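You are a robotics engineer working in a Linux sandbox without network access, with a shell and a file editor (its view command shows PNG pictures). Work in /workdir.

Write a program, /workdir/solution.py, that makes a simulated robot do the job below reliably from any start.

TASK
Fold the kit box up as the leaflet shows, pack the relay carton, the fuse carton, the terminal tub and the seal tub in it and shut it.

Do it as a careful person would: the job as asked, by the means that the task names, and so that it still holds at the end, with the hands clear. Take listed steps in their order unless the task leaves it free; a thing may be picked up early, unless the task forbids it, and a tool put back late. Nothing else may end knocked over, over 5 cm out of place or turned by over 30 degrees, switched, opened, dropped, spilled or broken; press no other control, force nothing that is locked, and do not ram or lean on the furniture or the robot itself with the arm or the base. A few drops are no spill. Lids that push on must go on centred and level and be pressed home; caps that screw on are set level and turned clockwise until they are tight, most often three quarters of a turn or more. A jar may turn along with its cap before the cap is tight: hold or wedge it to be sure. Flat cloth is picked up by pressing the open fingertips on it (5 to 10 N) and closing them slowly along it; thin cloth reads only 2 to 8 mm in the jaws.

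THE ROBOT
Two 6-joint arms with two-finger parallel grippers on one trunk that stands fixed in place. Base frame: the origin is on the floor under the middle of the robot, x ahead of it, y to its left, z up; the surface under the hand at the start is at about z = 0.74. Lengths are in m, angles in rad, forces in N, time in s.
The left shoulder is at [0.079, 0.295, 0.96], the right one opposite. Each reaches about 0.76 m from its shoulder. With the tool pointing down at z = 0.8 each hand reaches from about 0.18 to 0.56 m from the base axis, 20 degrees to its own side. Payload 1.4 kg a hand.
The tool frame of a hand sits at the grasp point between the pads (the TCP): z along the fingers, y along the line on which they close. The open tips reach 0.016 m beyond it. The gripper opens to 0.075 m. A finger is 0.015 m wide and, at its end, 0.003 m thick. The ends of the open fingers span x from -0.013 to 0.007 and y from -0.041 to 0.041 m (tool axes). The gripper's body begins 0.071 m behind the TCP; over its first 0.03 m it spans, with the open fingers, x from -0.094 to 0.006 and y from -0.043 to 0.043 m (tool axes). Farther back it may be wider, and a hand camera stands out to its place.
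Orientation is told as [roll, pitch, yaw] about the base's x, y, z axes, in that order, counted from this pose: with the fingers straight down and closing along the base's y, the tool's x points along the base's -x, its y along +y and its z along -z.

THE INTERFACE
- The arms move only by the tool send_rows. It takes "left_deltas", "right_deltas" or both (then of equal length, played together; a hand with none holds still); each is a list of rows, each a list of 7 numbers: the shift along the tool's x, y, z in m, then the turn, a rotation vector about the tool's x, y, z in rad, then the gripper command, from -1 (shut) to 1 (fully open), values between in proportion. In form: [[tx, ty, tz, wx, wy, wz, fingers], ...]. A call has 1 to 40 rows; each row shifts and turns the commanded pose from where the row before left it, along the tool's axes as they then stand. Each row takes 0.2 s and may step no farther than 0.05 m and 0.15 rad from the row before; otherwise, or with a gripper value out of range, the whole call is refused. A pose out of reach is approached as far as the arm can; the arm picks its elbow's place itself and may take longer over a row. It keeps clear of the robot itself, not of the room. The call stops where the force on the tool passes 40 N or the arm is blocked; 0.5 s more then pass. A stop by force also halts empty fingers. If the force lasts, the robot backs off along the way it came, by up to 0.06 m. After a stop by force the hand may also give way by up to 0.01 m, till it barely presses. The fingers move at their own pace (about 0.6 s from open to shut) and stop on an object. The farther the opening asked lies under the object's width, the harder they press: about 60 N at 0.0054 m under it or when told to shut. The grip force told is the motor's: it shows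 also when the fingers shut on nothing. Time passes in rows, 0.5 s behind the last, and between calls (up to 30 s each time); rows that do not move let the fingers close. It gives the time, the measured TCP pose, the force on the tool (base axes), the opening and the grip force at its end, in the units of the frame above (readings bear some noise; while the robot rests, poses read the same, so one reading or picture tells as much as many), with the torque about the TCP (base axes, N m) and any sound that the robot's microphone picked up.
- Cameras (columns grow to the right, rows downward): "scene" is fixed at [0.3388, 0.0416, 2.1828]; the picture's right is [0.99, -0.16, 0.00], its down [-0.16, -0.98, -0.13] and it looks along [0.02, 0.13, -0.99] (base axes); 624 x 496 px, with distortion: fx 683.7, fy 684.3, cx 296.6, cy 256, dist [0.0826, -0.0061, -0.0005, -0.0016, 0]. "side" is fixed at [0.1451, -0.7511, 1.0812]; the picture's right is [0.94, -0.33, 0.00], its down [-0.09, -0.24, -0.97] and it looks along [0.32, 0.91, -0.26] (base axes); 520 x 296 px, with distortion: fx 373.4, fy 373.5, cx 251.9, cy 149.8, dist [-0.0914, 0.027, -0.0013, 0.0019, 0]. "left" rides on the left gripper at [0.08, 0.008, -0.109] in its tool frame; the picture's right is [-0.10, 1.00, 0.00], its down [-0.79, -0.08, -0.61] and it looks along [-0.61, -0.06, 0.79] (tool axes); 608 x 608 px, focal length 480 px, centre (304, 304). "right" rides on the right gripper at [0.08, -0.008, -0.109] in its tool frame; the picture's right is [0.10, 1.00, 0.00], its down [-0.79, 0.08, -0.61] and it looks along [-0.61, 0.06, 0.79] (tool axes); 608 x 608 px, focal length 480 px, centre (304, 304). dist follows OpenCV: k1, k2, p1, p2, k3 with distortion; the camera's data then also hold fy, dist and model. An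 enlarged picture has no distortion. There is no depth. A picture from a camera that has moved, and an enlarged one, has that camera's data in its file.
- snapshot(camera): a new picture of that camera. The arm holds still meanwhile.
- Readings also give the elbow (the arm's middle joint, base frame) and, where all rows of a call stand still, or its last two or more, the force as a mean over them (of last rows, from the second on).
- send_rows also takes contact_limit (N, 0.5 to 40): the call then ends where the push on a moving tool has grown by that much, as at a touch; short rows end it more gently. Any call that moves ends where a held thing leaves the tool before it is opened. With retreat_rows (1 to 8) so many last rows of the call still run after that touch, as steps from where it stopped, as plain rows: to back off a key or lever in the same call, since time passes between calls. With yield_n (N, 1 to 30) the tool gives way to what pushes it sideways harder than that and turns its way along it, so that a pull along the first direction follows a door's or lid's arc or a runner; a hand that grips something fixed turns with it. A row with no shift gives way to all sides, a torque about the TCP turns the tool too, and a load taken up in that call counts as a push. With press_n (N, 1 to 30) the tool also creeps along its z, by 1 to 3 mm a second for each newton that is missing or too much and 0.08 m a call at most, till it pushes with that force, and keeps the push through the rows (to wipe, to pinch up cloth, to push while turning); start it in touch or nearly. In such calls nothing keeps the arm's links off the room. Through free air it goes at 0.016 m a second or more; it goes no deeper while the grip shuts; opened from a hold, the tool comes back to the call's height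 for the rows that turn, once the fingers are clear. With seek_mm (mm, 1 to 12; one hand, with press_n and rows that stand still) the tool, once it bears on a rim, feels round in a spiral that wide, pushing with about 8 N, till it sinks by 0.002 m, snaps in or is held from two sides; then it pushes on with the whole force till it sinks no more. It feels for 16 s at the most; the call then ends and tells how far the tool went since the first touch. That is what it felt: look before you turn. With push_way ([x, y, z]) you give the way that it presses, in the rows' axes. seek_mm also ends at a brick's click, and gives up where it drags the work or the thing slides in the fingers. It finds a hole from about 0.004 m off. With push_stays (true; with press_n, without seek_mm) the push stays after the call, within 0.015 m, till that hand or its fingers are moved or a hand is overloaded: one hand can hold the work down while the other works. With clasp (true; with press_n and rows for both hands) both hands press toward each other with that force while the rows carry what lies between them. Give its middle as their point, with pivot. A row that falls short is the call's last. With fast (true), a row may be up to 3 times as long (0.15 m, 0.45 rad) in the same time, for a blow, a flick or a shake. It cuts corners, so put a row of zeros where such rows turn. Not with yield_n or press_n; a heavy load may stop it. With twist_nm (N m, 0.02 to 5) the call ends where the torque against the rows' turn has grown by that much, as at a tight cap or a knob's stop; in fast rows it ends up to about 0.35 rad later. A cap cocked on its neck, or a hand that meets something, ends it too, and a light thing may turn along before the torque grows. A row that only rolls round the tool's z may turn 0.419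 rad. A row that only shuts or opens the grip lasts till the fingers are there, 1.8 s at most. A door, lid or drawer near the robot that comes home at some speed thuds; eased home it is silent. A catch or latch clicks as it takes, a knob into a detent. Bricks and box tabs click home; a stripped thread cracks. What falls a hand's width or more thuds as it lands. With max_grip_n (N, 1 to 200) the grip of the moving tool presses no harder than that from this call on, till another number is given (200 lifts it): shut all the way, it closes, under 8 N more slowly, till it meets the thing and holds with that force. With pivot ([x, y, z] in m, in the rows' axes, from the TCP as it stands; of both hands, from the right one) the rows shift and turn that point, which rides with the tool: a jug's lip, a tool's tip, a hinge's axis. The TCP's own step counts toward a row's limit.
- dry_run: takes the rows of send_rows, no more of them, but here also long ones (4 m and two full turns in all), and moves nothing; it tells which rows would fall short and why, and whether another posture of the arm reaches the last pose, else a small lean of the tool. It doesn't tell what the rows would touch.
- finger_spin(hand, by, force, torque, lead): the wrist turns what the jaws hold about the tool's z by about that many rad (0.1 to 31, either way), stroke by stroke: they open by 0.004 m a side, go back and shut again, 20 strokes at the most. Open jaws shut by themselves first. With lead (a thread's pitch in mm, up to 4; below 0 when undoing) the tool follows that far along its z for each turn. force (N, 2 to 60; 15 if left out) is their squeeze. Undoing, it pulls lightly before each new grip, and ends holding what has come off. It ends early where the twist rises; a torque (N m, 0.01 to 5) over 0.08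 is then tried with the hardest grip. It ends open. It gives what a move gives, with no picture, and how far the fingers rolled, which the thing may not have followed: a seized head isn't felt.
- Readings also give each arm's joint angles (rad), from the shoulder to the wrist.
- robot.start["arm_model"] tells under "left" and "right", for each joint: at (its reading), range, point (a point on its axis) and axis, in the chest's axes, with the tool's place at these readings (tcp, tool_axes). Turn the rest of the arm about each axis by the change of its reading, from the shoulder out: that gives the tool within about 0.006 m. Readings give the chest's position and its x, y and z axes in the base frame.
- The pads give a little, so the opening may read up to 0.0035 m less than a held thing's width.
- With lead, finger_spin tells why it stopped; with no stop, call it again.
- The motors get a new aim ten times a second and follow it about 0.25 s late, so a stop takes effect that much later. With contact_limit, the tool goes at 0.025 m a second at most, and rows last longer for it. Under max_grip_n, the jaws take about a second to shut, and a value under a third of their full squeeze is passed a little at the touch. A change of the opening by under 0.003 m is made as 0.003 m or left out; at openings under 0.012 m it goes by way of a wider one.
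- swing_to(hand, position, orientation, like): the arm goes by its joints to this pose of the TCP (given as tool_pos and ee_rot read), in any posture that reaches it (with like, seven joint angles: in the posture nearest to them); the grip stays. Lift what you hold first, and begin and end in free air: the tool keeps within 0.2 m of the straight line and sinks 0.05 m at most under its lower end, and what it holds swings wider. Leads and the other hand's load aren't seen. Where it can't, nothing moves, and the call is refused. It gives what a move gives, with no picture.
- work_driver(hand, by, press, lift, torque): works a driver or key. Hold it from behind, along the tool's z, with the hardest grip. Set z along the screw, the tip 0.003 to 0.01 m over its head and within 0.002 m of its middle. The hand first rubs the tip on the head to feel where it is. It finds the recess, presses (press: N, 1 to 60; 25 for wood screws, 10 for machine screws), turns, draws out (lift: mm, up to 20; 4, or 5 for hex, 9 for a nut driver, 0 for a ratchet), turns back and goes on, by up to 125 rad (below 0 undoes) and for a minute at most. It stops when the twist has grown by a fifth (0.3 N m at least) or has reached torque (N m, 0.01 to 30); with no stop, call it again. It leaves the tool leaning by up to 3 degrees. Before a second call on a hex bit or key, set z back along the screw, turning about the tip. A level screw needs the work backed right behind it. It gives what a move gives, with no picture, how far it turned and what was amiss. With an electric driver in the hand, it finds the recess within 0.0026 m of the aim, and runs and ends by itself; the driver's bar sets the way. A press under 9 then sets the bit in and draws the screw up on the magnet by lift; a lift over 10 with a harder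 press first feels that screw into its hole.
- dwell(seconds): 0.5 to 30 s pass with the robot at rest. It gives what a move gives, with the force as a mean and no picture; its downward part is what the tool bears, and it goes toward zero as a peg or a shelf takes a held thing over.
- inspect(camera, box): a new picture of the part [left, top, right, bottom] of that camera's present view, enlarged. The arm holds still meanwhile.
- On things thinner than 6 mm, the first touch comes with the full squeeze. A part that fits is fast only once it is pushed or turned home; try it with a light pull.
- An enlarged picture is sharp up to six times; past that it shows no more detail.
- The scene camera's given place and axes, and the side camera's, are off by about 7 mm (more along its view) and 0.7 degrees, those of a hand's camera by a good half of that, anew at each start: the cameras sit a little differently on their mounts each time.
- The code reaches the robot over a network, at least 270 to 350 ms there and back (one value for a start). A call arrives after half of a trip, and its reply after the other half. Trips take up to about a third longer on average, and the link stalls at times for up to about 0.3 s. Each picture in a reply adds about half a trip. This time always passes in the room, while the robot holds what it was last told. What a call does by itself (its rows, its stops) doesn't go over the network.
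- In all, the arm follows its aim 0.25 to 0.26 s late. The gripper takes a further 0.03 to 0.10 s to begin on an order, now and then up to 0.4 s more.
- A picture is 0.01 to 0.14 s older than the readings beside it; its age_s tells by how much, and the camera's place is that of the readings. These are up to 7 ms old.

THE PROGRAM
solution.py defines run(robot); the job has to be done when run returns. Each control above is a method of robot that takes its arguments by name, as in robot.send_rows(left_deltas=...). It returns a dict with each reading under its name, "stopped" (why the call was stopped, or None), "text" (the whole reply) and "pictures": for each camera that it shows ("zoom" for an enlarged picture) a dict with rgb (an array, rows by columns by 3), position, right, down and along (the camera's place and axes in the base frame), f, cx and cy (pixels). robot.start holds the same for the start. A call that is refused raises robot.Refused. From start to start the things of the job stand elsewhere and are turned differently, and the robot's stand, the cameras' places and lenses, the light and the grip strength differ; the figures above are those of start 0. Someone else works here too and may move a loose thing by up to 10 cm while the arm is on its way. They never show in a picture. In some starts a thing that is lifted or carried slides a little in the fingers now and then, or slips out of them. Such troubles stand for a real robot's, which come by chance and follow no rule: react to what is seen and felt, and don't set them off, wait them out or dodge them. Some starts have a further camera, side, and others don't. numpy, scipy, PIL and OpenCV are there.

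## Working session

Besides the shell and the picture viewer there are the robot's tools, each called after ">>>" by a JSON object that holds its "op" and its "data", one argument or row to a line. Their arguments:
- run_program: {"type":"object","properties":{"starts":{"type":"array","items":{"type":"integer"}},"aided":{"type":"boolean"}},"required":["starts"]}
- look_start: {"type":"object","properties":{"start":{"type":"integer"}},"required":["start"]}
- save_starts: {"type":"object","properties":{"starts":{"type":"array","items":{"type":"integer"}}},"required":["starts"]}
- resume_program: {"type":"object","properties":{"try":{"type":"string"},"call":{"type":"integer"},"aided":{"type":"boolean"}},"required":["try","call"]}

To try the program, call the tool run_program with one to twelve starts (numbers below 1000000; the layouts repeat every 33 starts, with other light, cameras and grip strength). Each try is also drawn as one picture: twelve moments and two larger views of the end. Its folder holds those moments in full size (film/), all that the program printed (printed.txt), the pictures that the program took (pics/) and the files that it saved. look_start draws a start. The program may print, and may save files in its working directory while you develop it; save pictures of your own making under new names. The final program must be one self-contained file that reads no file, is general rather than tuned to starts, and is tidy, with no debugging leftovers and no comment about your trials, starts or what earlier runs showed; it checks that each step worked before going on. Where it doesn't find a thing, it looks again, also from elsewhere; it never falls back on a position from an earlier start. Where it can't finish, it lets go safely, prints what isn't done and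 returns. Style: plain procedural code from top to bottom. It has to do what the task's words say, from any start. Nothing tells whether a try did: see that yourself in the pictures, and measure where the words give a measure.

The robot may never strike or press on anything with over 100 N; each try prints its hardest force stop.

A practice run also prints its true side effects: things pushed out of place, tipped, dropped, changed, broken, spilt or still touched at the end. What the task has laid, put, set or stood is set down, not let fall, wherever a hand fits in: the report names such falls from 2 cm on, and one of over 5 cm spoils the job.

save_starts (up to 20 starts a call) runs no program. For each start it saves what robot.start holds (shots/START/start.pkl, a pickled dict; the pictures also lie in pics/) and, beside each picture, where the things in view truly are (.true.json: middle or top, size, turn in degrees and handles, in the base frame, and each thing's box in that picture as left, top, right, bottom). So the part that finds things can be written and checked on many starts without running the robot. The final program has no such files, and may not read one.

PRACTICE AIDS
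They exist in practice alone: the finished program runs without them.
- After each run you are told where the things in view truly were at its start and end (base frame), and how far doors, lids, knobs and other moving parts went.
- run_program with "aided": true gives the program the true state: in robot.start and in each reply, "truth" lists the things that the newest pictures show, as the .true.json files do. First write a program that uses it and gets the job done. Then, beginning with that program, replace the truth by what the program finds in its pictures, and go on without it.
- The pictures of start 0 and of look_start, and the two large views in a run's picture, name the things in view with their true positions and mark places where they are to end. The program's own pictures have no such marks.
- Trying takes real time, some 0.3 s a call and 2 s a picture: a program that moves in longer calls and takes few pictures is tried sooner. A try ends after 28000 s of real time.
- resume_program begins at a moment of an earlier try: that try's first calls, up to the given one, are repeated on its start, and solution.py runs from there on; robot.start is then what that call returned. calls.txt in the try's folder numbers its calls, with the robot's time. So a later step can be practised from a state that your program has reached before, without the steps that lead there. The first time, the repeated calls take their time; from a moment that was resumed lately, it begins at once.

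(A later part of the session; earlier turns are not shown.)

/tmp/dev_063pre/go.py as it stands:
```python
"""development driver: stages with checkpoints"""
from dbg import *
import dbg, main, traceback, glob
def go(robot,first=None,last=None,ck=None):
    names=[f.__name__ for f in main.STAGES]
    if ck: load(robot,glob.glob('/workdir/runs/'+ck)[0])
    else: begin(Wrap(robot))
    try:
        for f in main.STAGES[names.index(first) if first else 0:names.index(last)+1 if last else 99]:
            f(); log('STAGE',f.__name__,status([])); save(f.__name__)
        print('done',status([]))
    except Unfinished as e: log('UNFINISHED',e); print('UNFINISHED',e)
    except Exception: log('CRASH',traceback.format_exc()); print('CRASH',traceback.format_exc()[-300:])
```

```bash
cd /workdir && ls runs | tail -20 && cat solution.py | head -20 && wc -l dev/*.py
```

```text
094_start14
095_start146
095_start179
095_start220
095_start225
095_start228
095_start235
095_start245
095_start278
096_start146
096_start179
096_start231
096_start240
096_start278
097_start146
097_start179
097_start231
097_start250
097_start256
097_start278
import sys; sys.path.insert(0,'/workdir/dev')
from go import *
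def run(robot): go(robot)
    83 dev/box.py
    29 dev/clash.py
   977 dev/core.py
   120 dev/dbg.py
    23 dev/exp.py
    78 dev/fake.py
    25 dev/go.py
   275 dev/items.py
    48 dev/kin.py
   141 dev/main.py
   231 dev/moves.py
   595 dev/steps.py
  2625 total
```

```bash
cd /workdir; cat tools/sum.sh
```

```text
#!/bin/bash
# sum.sh runprefix : retries, stops and failed looks
for d in /workdir/runs/$1*; do echo "== ${d##*_} $(grep -E "BEGIN|LOST|UNFIN|carry [0-9]" $d/log.txt | sed -E 's/ +\|.*//; s/ \[\(.*//; s/BEGIN //; s/raising the /R/; s/turning the /T/; s/ wall//; s/ ears in//; s/\[[0-9]+\] //; s/ of /\//; s/rolling the front/roll/; s/moving the box/mv/; s/folding the wings and the flap/W/; s/shutting the lid/shut/; s/carry /c/' | tr '\n' ' ')"; grep STOPPED $d/log.txt | grep -v "left the tool" | cut -c1-100; grep "look.*False" $d/log.txt | cut -c1-110; grep -c "out of reach" $d/log.txt | grep -v '^0' | sed 's/^/short:/'; done
```

```bash
cd /workdir && bash tools/sum.sh 097_start179; cut -c1-220 runs/097_start179/log.txt | sed -n '1,400p' | grep -n "" | tail -70
```

```text
== start179 c4/8 c5/5 Rright LOST Rright LOST Rright LOST UNFINISHED Rright did not work 
[196] STOPPED stopped in row 7 (left hand): the arm was blocked (hand on something outside); the com
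[212] STOPPED stopped in row 7 (left hand): the arm was blocked (hand on something outside); the com
[228] STOPPED stopped in row 7 (left hand): the arm was blocked (hand on something outside); the com
145:[175] look scene True fit 0.94 n498 r18 c0 box [ 368.2 -212.4] -93.2 (376 -212 742 y-93 t0) 
146:[176] travel L[-107.5   -2.2  129.9] e[-3.3 -1.9 -0.1] F[-6 -6 -2] w75 |  (376 -212 742 y-93 t0)
147:[177] look left True fit 0.87 n418 r6 c0 [-0.6  0.2  0.1] box [ 368.3 -212.6] -93.3 (376 -212 742 y-93 t0) 
148:[178] travel L[-72.2 -38.4  84.1] e[-1.4 -4.1 -5.9] F[ 0 -2  0] w75 |  (376 -212 742 y-93 t0)
149:[179] look left True fit 0.83 n521 r6 c0 [0.6 0.5 0.6] box [ 368.4 -212.6] -93.3 (376 -212 742 y-93 t0) 
150:[180] travel L[-129.2  -39.9  107.8] e[-1.9 -1.3 -2.2] F[2 3 0] w75 |  (376 -212 742 y-93 t0)
151:[181] look left True fit 0.87 n610 r6 c0 [-0.1  0.3 -1.1] box [ 368.5 -212.9] -93.3 (376 -212 742 y-93 t0) 
152:[182] travel L[-511.3 -198.2  182.2] e[1.1 0.2 2.2] F[2 0 1] w75 |  (376 -212 742 y-93 t0)
153:[183] travel R[ 44.8  34.3 128.6] e[-0.5  1.7 -1.4] F[ 0 -4  0] w75 |  (376 -212 742 y-93 t0)
154:[184] look right True fit 0.82 n472 r5 c0 [0.1 0.5 0.2] box [ 368.7 -212.9] -93.3 (376 -212 742 y-93 t0) 
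155:[185] travel R[44.7 42.1 88.1] e[-0.1 -0.3 -1.9] F[-1 -2  1] w75 |  (376 -212 742 y-93 t0)
156:[186] look right True fit 0.92 n334 r5 c0 [ 0.3 -0.1  0.3] box [ 368.7 -212.9] -93.3 (376 -212 742 y-93 t0) 
157:[187] travel R[ 46.2  11.6 108.2] e[-0.3 -0.8 -1.8] F[-1  4  0] w75 |  (376 -212 742 y-93 t0)
158:[188] look right True fit 0.88 n315 r5 c0 [ 0.4  0.4 -1. ] box [ 368.7 -212.7] -93.3 (376 -212 742 y-93 t0) 
159:[189] travel R[ 107.2 -166.8  178.6] e[ 0.4 -3.9 -1.4] F[-1  2  2] w75 |  (376 -212 742 y-93 t0)
160:[190] lift_hand L[-511.5 -198.7  181.5] e[ 0.7 -0.6  1.5] F[ 0 -1  0] w75 |  (376 -212 742 y-93 t0)
161:[191] travel L[-169.7  -11.8   84.9] e[ 0.3  3.2 -0.1] F[-2 -3  1] w0 |  (376 -212 742 y-93 t0)
162:[192] lift_hand R[ 107.8 -167.8  176.1] e[ 1.  -4.9 -3.9] F[-1 -1 -1] w75 |  (376 -212 742 y-93 t0)
163:[193] travel R[170.3  -0.6  81.6] e[ 0.3 -0.6 -3.4] F[-2 -4  1] w0 |  (376 -212 742 y-93 t0)
164:[193] STAGE make_ready  |  (376 -212 742 y-93 t0)
165:[193] CHECKPOINT make_ready call 193 clock 403.7 real 579
166:[193] BEGIN raising the right wall  |  (376 -212 742 y-93 t0) t404 real 579
167:[194] hold_floor L[-35.7  -2.6  18.6] e[-1.7 -2.6  0.6] F[0 0 1] w0 |  (376 -212 742 y-93 t0)
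168:[195] look left True fit 0.88 n369 r6 c0 [0.5 0.9 0.5] box [ 368.6 -212.5] -93.2 (376 -212 742 y-93 t0) 
169:[196] STOPPED stopped in row 7 (left hand): the arm was blocked (hand on something outside); the commanded pose is now the measured one
170:[196] LOST  |  (376 -212 742 y-93 t0) t410 real 588
171:[197] release L[-34.3  -2.8   6.4] e[-1.8 -1.3 -1.7] F[0 1 3] w0 |  (376 -212 741 y-93 t0)
172:[198] release R[170.   -0.4  81.4] e[-0.4 -0.1 -0.3] F[ 0 -2  1] w0 |  (376 -212 741 y-93 t0)
173:[200] release L[-54.5 -20.9  24.7] e[ -4.1  -7.8 -10.9] F[ 4  2 -2] w20 |  (375 -211 742 y-93 t0)
174:[202] release R[178.5   0.1 114.5] e[-0.5  0.6 -0.7] F[-1  0 -2] w20 |  (375 -211 742 y-93 t0)
175:[203] lift_hand L[-55.4 -19.5  75.5] e[-4.9 -6.4 -9.5] F[ 0 -1 -2] w20 |  (375 -211 742 y-93 t0)
176:[204] travel L[-174.2  -22.6   78.1] e[-4.2 -7.6 -6.9] F[ 0  0 -2] w0 |  (375 -211 742 y-93 t0)
177:[206] lift_hand R[179.    0.5 115. ] e[-0.1  0.9 -0.3] F[ 0  1 -1] w20 |  (375 -211 742 y-93 t0)
178:[207] travel R[170.   -1.8  84.1] e[ 0.  -1.8 -0.9] F[ 0 -1  1] w0 |  (375 -211 742 y-93 t0)
179:[209] look scene True fit 0.94 n668 r18 c0 box [ 367.8 -211.7] -93.3 (375 -211 742 y-93 t0) 
180:[209] BEGIN raising the right wall  |  (375 -211 742 y-93 t0) t429 real 617
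181:[210] hold_floor L[-32.5   0.3  14.7] e[ 1.5  0.3 -3.3] F[-1  0  1] w0 |  (375 -211 742 y-93 t0)
182:[211] look left True fit 0.89 n358 r6 c0 [0.  0.6 0.7] box [ 367.8 -211.7] -93.3 (375 -211 742 y-93 t0) 
183:[212] STOPPED stopped in row 7 (left hand): the arm was blocked (hand on something outside); the commanded pose is now the measured one
184:[212] LOST  |  (375 -211 742 y-93 t0) t437 real 627
185:[213] release L[-31.8  -0.8   6.4] e[-2.1 -0.8 -1.6] F[0 1 2] w0 |  (375 -211 741 y-93 t0)
186:[214] release R[169.1  -1.   83.5] e[-1.1 -0.1 -0.6] F[2 2 1] w0 |  (375 -211 741 y-93 t0)
187:[216] release L[-55.4 -19.5  23. ] e[ -7.   -8.4 -12.4] F[ 2  1 -1] w20 |  (374 -210 742 y-93 t0)
188:[218] release R[176.6  -2.2 115.9] e[-1.8 -1.3 -1. ] F[-1  0 -2] w20 |  (374 -210 742 y-93 t0)
189:[219] lift_hand L[-52.  -13.6  72.2] e[ -3.6  -2.5 -12.8] F[ 3  2 -1] w20 |  (374 -210 742 y-93 t0)
190:[220] travel L[-174.7  -20.2   77.5] e[-4.7 -5.2 -7.5] F[ 1  0 -1] w0 |  (374 -210 742 y-93 t0)
191:[222] lift_hand R[177.1  -1.9 116.3] e[-1.4 -0.9 -0.6] F[ 0  0 -1] w20 |  (374 -210 742 y-93 t0)
192:[223] travel R[170.   -1.2  81.9] e[ 0.  -1.2 -3.1] F[ 1 -1  2] w0 |  (374 -210 742 y-93 t0)
193:[225] look scene True fit 0.91 n668 r18 c0 box [ 367.  -210.7] -93.3 (374 -210 742 y-93 t0) 
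194:[225] BEGIN raising the right wall  |  (374 -210 742 y-93 t0) t455 real 652
195:[226] hold_floor L[-31.8  -3.7  15.8] e[ 2.2 -3.7 -2.2] F[-3 -3  3] w0 |  (374 -210 742 y-93 t0)
196:[227] look left True fit 0.88 n364 r6 c0 [-1.4  2.7  0.5] box [ 366.8 -210.7] -93.3 (374 -210 742 y-93 t0) 
197:[228] STOPPED stopped in row 7 (left hand): the arm was blocked (hand on something outside); the commanded pose is now the measured one
198:[228] LOST  |  (374 -210 742 y-93 t0) t463 real 662
199:[229] release L[-32.5  -1.4   6.7] e[-2.4 -1.1 -1.9] F[1 1 1] w0 |  (374 -210 741 y-93 t0)
200:[230] release R[170.5  -1.5  79.6] e[-0.3 -0.5 -1. ] F[0 0 0] w0 |  (374 -210 741 y-93 t0)
201:[232] release L[-50.8 -20.9  26.1] e[-1.9 -9.2 -9.5] F[ 4  2 -1] w20 |  (374 -210 742 y-93 t0)
202:[234] release R[178.5  -2.8 112.5] e[-1.1 -1.4 -0.7] F[-1  0 -2] w20 |  (374 -210 742 y-93 t0)
203:[235] lift_hand L[-53.3 -16.2  71.9] e[ -4.5  -4.5 -13.1] F[ 1  0 -2] w20 |  (374 -210 742 y-93 t0)
204:[236] travel L[-174.8  -18.9   78.3] e[-4.8 -3.9 -6.7] F[ 1  0 -1] w0 |  (374 -210 742 y-93 t0)
205:[238] lift_hand R[179.   -2.4 113.1] e[-0.6 -1.  -0.2] F[0 1 0] w20 |  (374 -210 742 y-93 t0)
206:[239] travel R[168.7  -1.6  84.3] e[-1.3 -1.6 -0.7] F[0 0 1] w0 |  (374 -210 742 y-93 t0)
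207:[241] look scene True fit 0.91 n668 r18 c0 box [ 366.1 -210.3] -93.4 (374 -210 742 y-93 t0) 
208:[241] UNFINISHED raising the right wall did not work
209:[242] release L[-168.9  -14.6   84.6] e[-0.8 -0.9 -1.1] F[4 4 0] w0 |  (374 -210 742 y-93 t0)
210:[243] release R[168.8  -1.5  82.9] e[-0.  -0.  -0.1] F[ 1 -1  2] w0 |  (374 -210 742 y-93 t0)
211:[245] release L[-179.   -19.7  116.6] e[-1.  -2.  -1.6] F[ 0  0 -2] w20 |  (374 -210 742 y-93 t0)
212:[247] release R[175.9  -1.4 116.6] e[-2.  -0.1  0.1] F[ 0  1 -1] w20 |  (374 -210 742 y-93 t0)
213:[248] travel L[-508.5 -199.7  179.6] e[ 1.1 -3.2 -0.4] F[ 1  0 -1] w75 |  (374 -210 742 y-93 t0)
214:[249] travel R[ 108.9 -159.7  180.9] e[-0.4  0.2  0.9] F[0 2 1] w75 |  (374 -210 742 y-93 t0)
```

```bash
cd /workdir && sed -n 1,215p dev/steps.py
```

```text
import core
from core import *


def step(hand, place, stance, width=0, pad=None, force=(0, 0, 0)):
    """A step in the box's axes (mm, degrees, N) as told for the right hand; the left hand's is its mirror image.

    With pad (a bearing), the place is not the middle between the tips but the tip of the finger on that side.
    """
    R = attitude(*stance)
    aside = 0 if pad is None else np.sign(R[:, 1] @ [cos(pad), sin(pad), 0]) * width / 2
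    place = np.array(place) - aside * R[:, 1]
    mirror = np.diag([SIGN[hand], 1, 1])
    return Step(at(*mirror @ place, mirror @ R @ np.diag([1, SIGN[hand], 1])), width, rz(S.x[5]) @ mirror @ force)


def wait(seconds):
    reply = S.robot.dwell(seconds=seconds)
    note(reply)
    if reply.get('stopped'):
        raise Lost(reply['stopped'])
    core.trace('wait')  #dev


def work(hand, goal, way, pushes, lag):
    """Go to a step, pushing harder and harder one way while the fingertips lag (mm). Gives whether they get there."""
    way = rz(S.x[5]) @ way
    for extra in pushes:
        follow({hand: [goal._replace(force=goal.force + extra * way)]}, 0.04, rest=2)
        if (goal.pose - tip(hand))[:3, 3] @ way < lag * MM:
            return True
    return False


def stance2(camera, sideways, back):
    """A stance from a lean to the hand's own side and a lean toward the front of the box."""
    return camera, np.arctan2(-back, sideways) / DEG, np.hypot(sideways, back)


def slant(hand, most):
    """How far (degrees) a hand leans toward the robot to work on a blank that lies far from its shoulder."""
    return np.interp(np.linalg.norm(S.x[:2] - SHOULDER[hand][:2]), (0.53, 0.575), (0, most))


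def bearable(hand, goal, most):
    """A step whose force makes no joint give by more than so many rad; from 0.25 on, the arm counts as blocked."""
    give = abs(push_torques(hand, joints_for(hand, goal.pose), goal.force) / STIFFNESS).max()
    return goal._replace(force=goal.force * most / max(give, most))


def hold_floor(hand, x, y, press=16, stance=None, check=True):
    stance = stance or stance2(-90, 28, slant(hand, 18))
    high = max(18, (present(hand).pose[2, 3] - TABLE) / MM)
    follow({hand: [step(hand, (x, y, z), stance) for z in (high, 18)]})
    if check:
        look_before(hand)
    follow({hand: [bearable(hand, step(hand, (x, y, 3), stance, force=(0, 0, -f)), 0.205) for f in (0, press)]}, 0.04)


def lift_hand(hand, z=85):
    M, width, _ = present(hand)
    follow({hand: [Step(M, width), Step(shifted(M, UP * max(TABLE + z * MM - M[2, 3], 0)), width)]})


def stand_by(hand):
    """Wait beside the box, or nearer to the robot where the arm or the leaflet leaves no room there."""
    for back in range(0, 31, 5):
        goal = step(hand, (170, -3 * back, 85), stance2(-90, 15, back))
        if joint_room(hand, goal.pose) > 0.2 and stand_gaps(hand_points(goal.pose, 0)).min() > 0.035:
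            break
    lift_hand(hand)
    travel(hand, goal)
    anchor(hand)


def edge_point(radius, angle, bite, lean):
    """Distance out and height of a fingertip whose pad bears on the edge of a flap (mm)."""
    slope = min(lean, 90 - angle)
    return (radius * cos(angle) + 1.5 * sin(angle) - bite * sin(slope),
            1.5 + radius * sin(angle) - 1.5 * cos(angle) - bite * cos(slope))


def reached(hand):
    """Where the fingertips are, in the terms of step()."""
    return (inv(box_place()) @ core.tip(hand))[:3, 3] / MM * [SIGN[hand], 1, 1]


def prise_side(hand):
    """Lift a side wall by friction on its edge, higher each time, until it stays clear of the bench."""
    def P(x, z, force=(0, 0, 0)):
        return bearable(hand, step(hand, (x, 0, z + 6 * sin(back)), stance2(-90, 6, back), 36, 0, force), 0.25)
    name, back = hand[0] + 'side', slant(hand, 24)
    follow({hand: [P(140, 70), P(137, 9)]})
    look_before(hand)
    for top in (27, 30, 35, 40):
        if fold(name) > 6:
            return
        top -= int(43 * sin(fold(name)))
        follow({hand: [P(135, 0, (0, 0, -4)), P(129, 0, (-13, 0, -4))]}, 0.03, rest=2)
        lift = [P(129, min(z, top), (-13, 0, 0)) for z in range(6, top + 12, 3)]
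        follow({hand: lift + [P(121, top - 3), P(121, 62), P(142, 62), P(142, 9)]}, 0.1)
        expect(name, 12, 6)
        look(hand, name)


def push_side(hand):
    """Bend a side wall well past upright and hold it there. Where the arm would be stretched, the hand leans toward the robot."""
    first = slant(hand, 28)
    last = max(first, 18 * (joint_room(hand, step(hand, (50, 0, 20), (-90, 0, 5), 36, 0).pose) < 0.35))

    def P(angle, push):
        lean = np.interp(angle, (20, 90, 150), (25, 15, 5))
        out, z = edge_point(43, angle, np.interp(angle, (5, 60, 110), (3, 7, 10)), lean)
        rise, stance = min(lean, 90 - angle), stance2(-90, lean, np.interp(angle, (20, 110), (first, last)))
        return step(hand, (86.5 + out, 0, max(z, 6 * sin(first))), stance, 36, 0, (-push * cos(rise), 0, push * sin(rise)))
    under = [step(hand, (x, 0, 6 * sin(first)), stance2(-90, 25, first), 36, 0, (-f, 0, -3)) for x, f in ((139, 0), (129, 7))]
    follow({hand: under}, 0.03, rest=2)
    follow({hand: [P(a, np.interp(a, (20, 45, 70, 120, 135, 150), (8, 4, 3, 3, 5, 9))) for a in range(10, 151, 10)]}, 0.035)
    wait(25)
    back = [P(a, 0) for a in range(135, 65, -15)]
    follow({hand: back + [step(hand, (108, 0, 70), stance2(-90, 15, first), 36, 0)]}, 0.05)
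    expect(hand[0] + 'side', 85, 6)
    expect(hand[0] + 'fe', -6, 8)
    expect(hand[0] + 'be', -6, 8)


def turn_ear(hand, end):
    """Swing the front (end -1) or back (end 1) ear inward; a back ear is pushed low down at first, or it digs into the floor."""
    def P(angle, rise=0, push=0):
        c, s, low = cos(angle), sin(angle), np.interp(angle, (55, 105), (1, 0)) * (end > 0)
        stance = (stance2(min(90 - angle, 45), 18, slant(hand, 13) - 3) if end < 0 else
                  stance2(-90, 17 + 10 * low, np.interp(angle, (20, 90), (18, 15)) + slant(hand, 18)))
        radius = 36 + 2 * low
        place = 90 - radius * s + 6 * c, end * (63.2 + radius * c + 6 * s), 22 - 7 * low + rise
        return step(hand, place, stance, 46 * (end > 0), 0, (-push * c, -push * end * s, 0))
    follow({hand: [P(-25, 60), P(-25)]})
    look_before(hand)
    follow({hand: [P(angle, push=1) for angle in np.linspace(0, 132, 10)]}, 0.04, 0.3)
    wait(10)
    follow({hand: [P(102), P(72), P(67, 50)]}, 0.06)
    expect(hand[0] + ('fe' if end < 0 else 'be'), 82, 8)


def raise_side(hand):
    hold_floor(OTHER[hand], 34, 0, 20)
    if fold(hand[0] + 'side') < 10:
        prise_side(hand)
    push_side(hand)


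def turn_ears(hand):
    """Swing both ears of one side inward, and look at them with the other hand's camera."""
    ears = {1: hand[0] + 'be', -1: hand[0] + 'fe'}
    hold_floor(OTHER[hand], 34, 0)
    for end, name in ears.items():
        if fold(name) < 72:
            turn_ear(hand, end)
    stand_by(hand)
    lift_hand(OTHER[hand])
    follow({OTHER[hand]: [step(OTHER[hand], (70, 0, 100), (-10, -60, 15 + slant(OTHER[hand], 15)), 75)]})
    look(OTHER[hand], *ears.values())


def on_blank(name, place, **folds):
    """A point of a panel (mm, as told on the flat blank) and the panel's axes, in the box's axes, at these folds."""
    angles = S.x[FOLDS].copy()
    for key, degrees in folds.items():
        angles[NAMES.index(key) - 1] = degrees * DEG
    F = panel_frames(frame(p=(0, 0, CARD / 2)), angles)[NAMES.index(name)]
    return apply(F, np.array(place) * MM) / MM, F[:3, :3]


def posed(hand, place, R, width, force=(0, 0, 0)):
    mirror = np.diag([SIGN[hand], 1, 1])
    return Step(at(*mirror @ place, mirror @ R @ np.diag([1, SIGN[hand], 1])), width, rz(S.x[5]) @ mirror @ force)


def pinch(hand, name, place, bearing, camera, width, back_off=0, force=(0, 0, 0), **folds):
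    """A step with the jaws about a panel's faces, the fingers pointing along a bearing of the flat blank."""
    point, axes = on_blank(name, (*place, 0), **folds)
    z = np.array([cos(bearing), sin(bearing), 0])
    x = camera * np.cross(UP, z)
    R = axes @ np.stack([x, np.cross(z, x), z], 1)
    return posed(hand, point - back_off * R[:, 2], R, width, force)


def put_estimate(place):
    S.x[:2], S.x[5] = place[:2, 3], yaw_of(place) * DEG


def give_way(place, points, least):
    """Shift a place until these points of the box stay so far from the leaflet's stand."""
    while stand_gaps(apply(place, points)).min() < least:
        place = shifted(place, S.stand[:3, :3] @ [-0.002, -0.003, 0])
    return place


def shift_box(hand, place):
    """Carry the pinched box to another place, round the leaflet's stand."""
    start = box_place()
    grip, rim = inv(start) @ present(hand).pose, apply(inv(start), rim_in_room(panel_frames(box_pose(), S.x[FOLDS])))
    least = min(0.02, *(stand_gaps(apply(end, rim)).min() for end in (start, place)))
    way = [give_way(between(start, place, share), rim, least) for share in (0.2, 0.4, 0.6, 0.8)]
    put_estimate(place)
    follow({hand: [Step(B @ grip, 0) for B in (*way, place)]}, 0.05, 0.3)
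    box_may_have_moved(0.003, 0.02)


def on_wall(hand, z, width):
    return step(hand, (87, 5, z), stance2(-90, 0, 8), width)


def take_wall(hand):
    travel(hand, on_wall(hand, 85, 30), on_wall(hand, 55, 30))
    look_before(hand)
```

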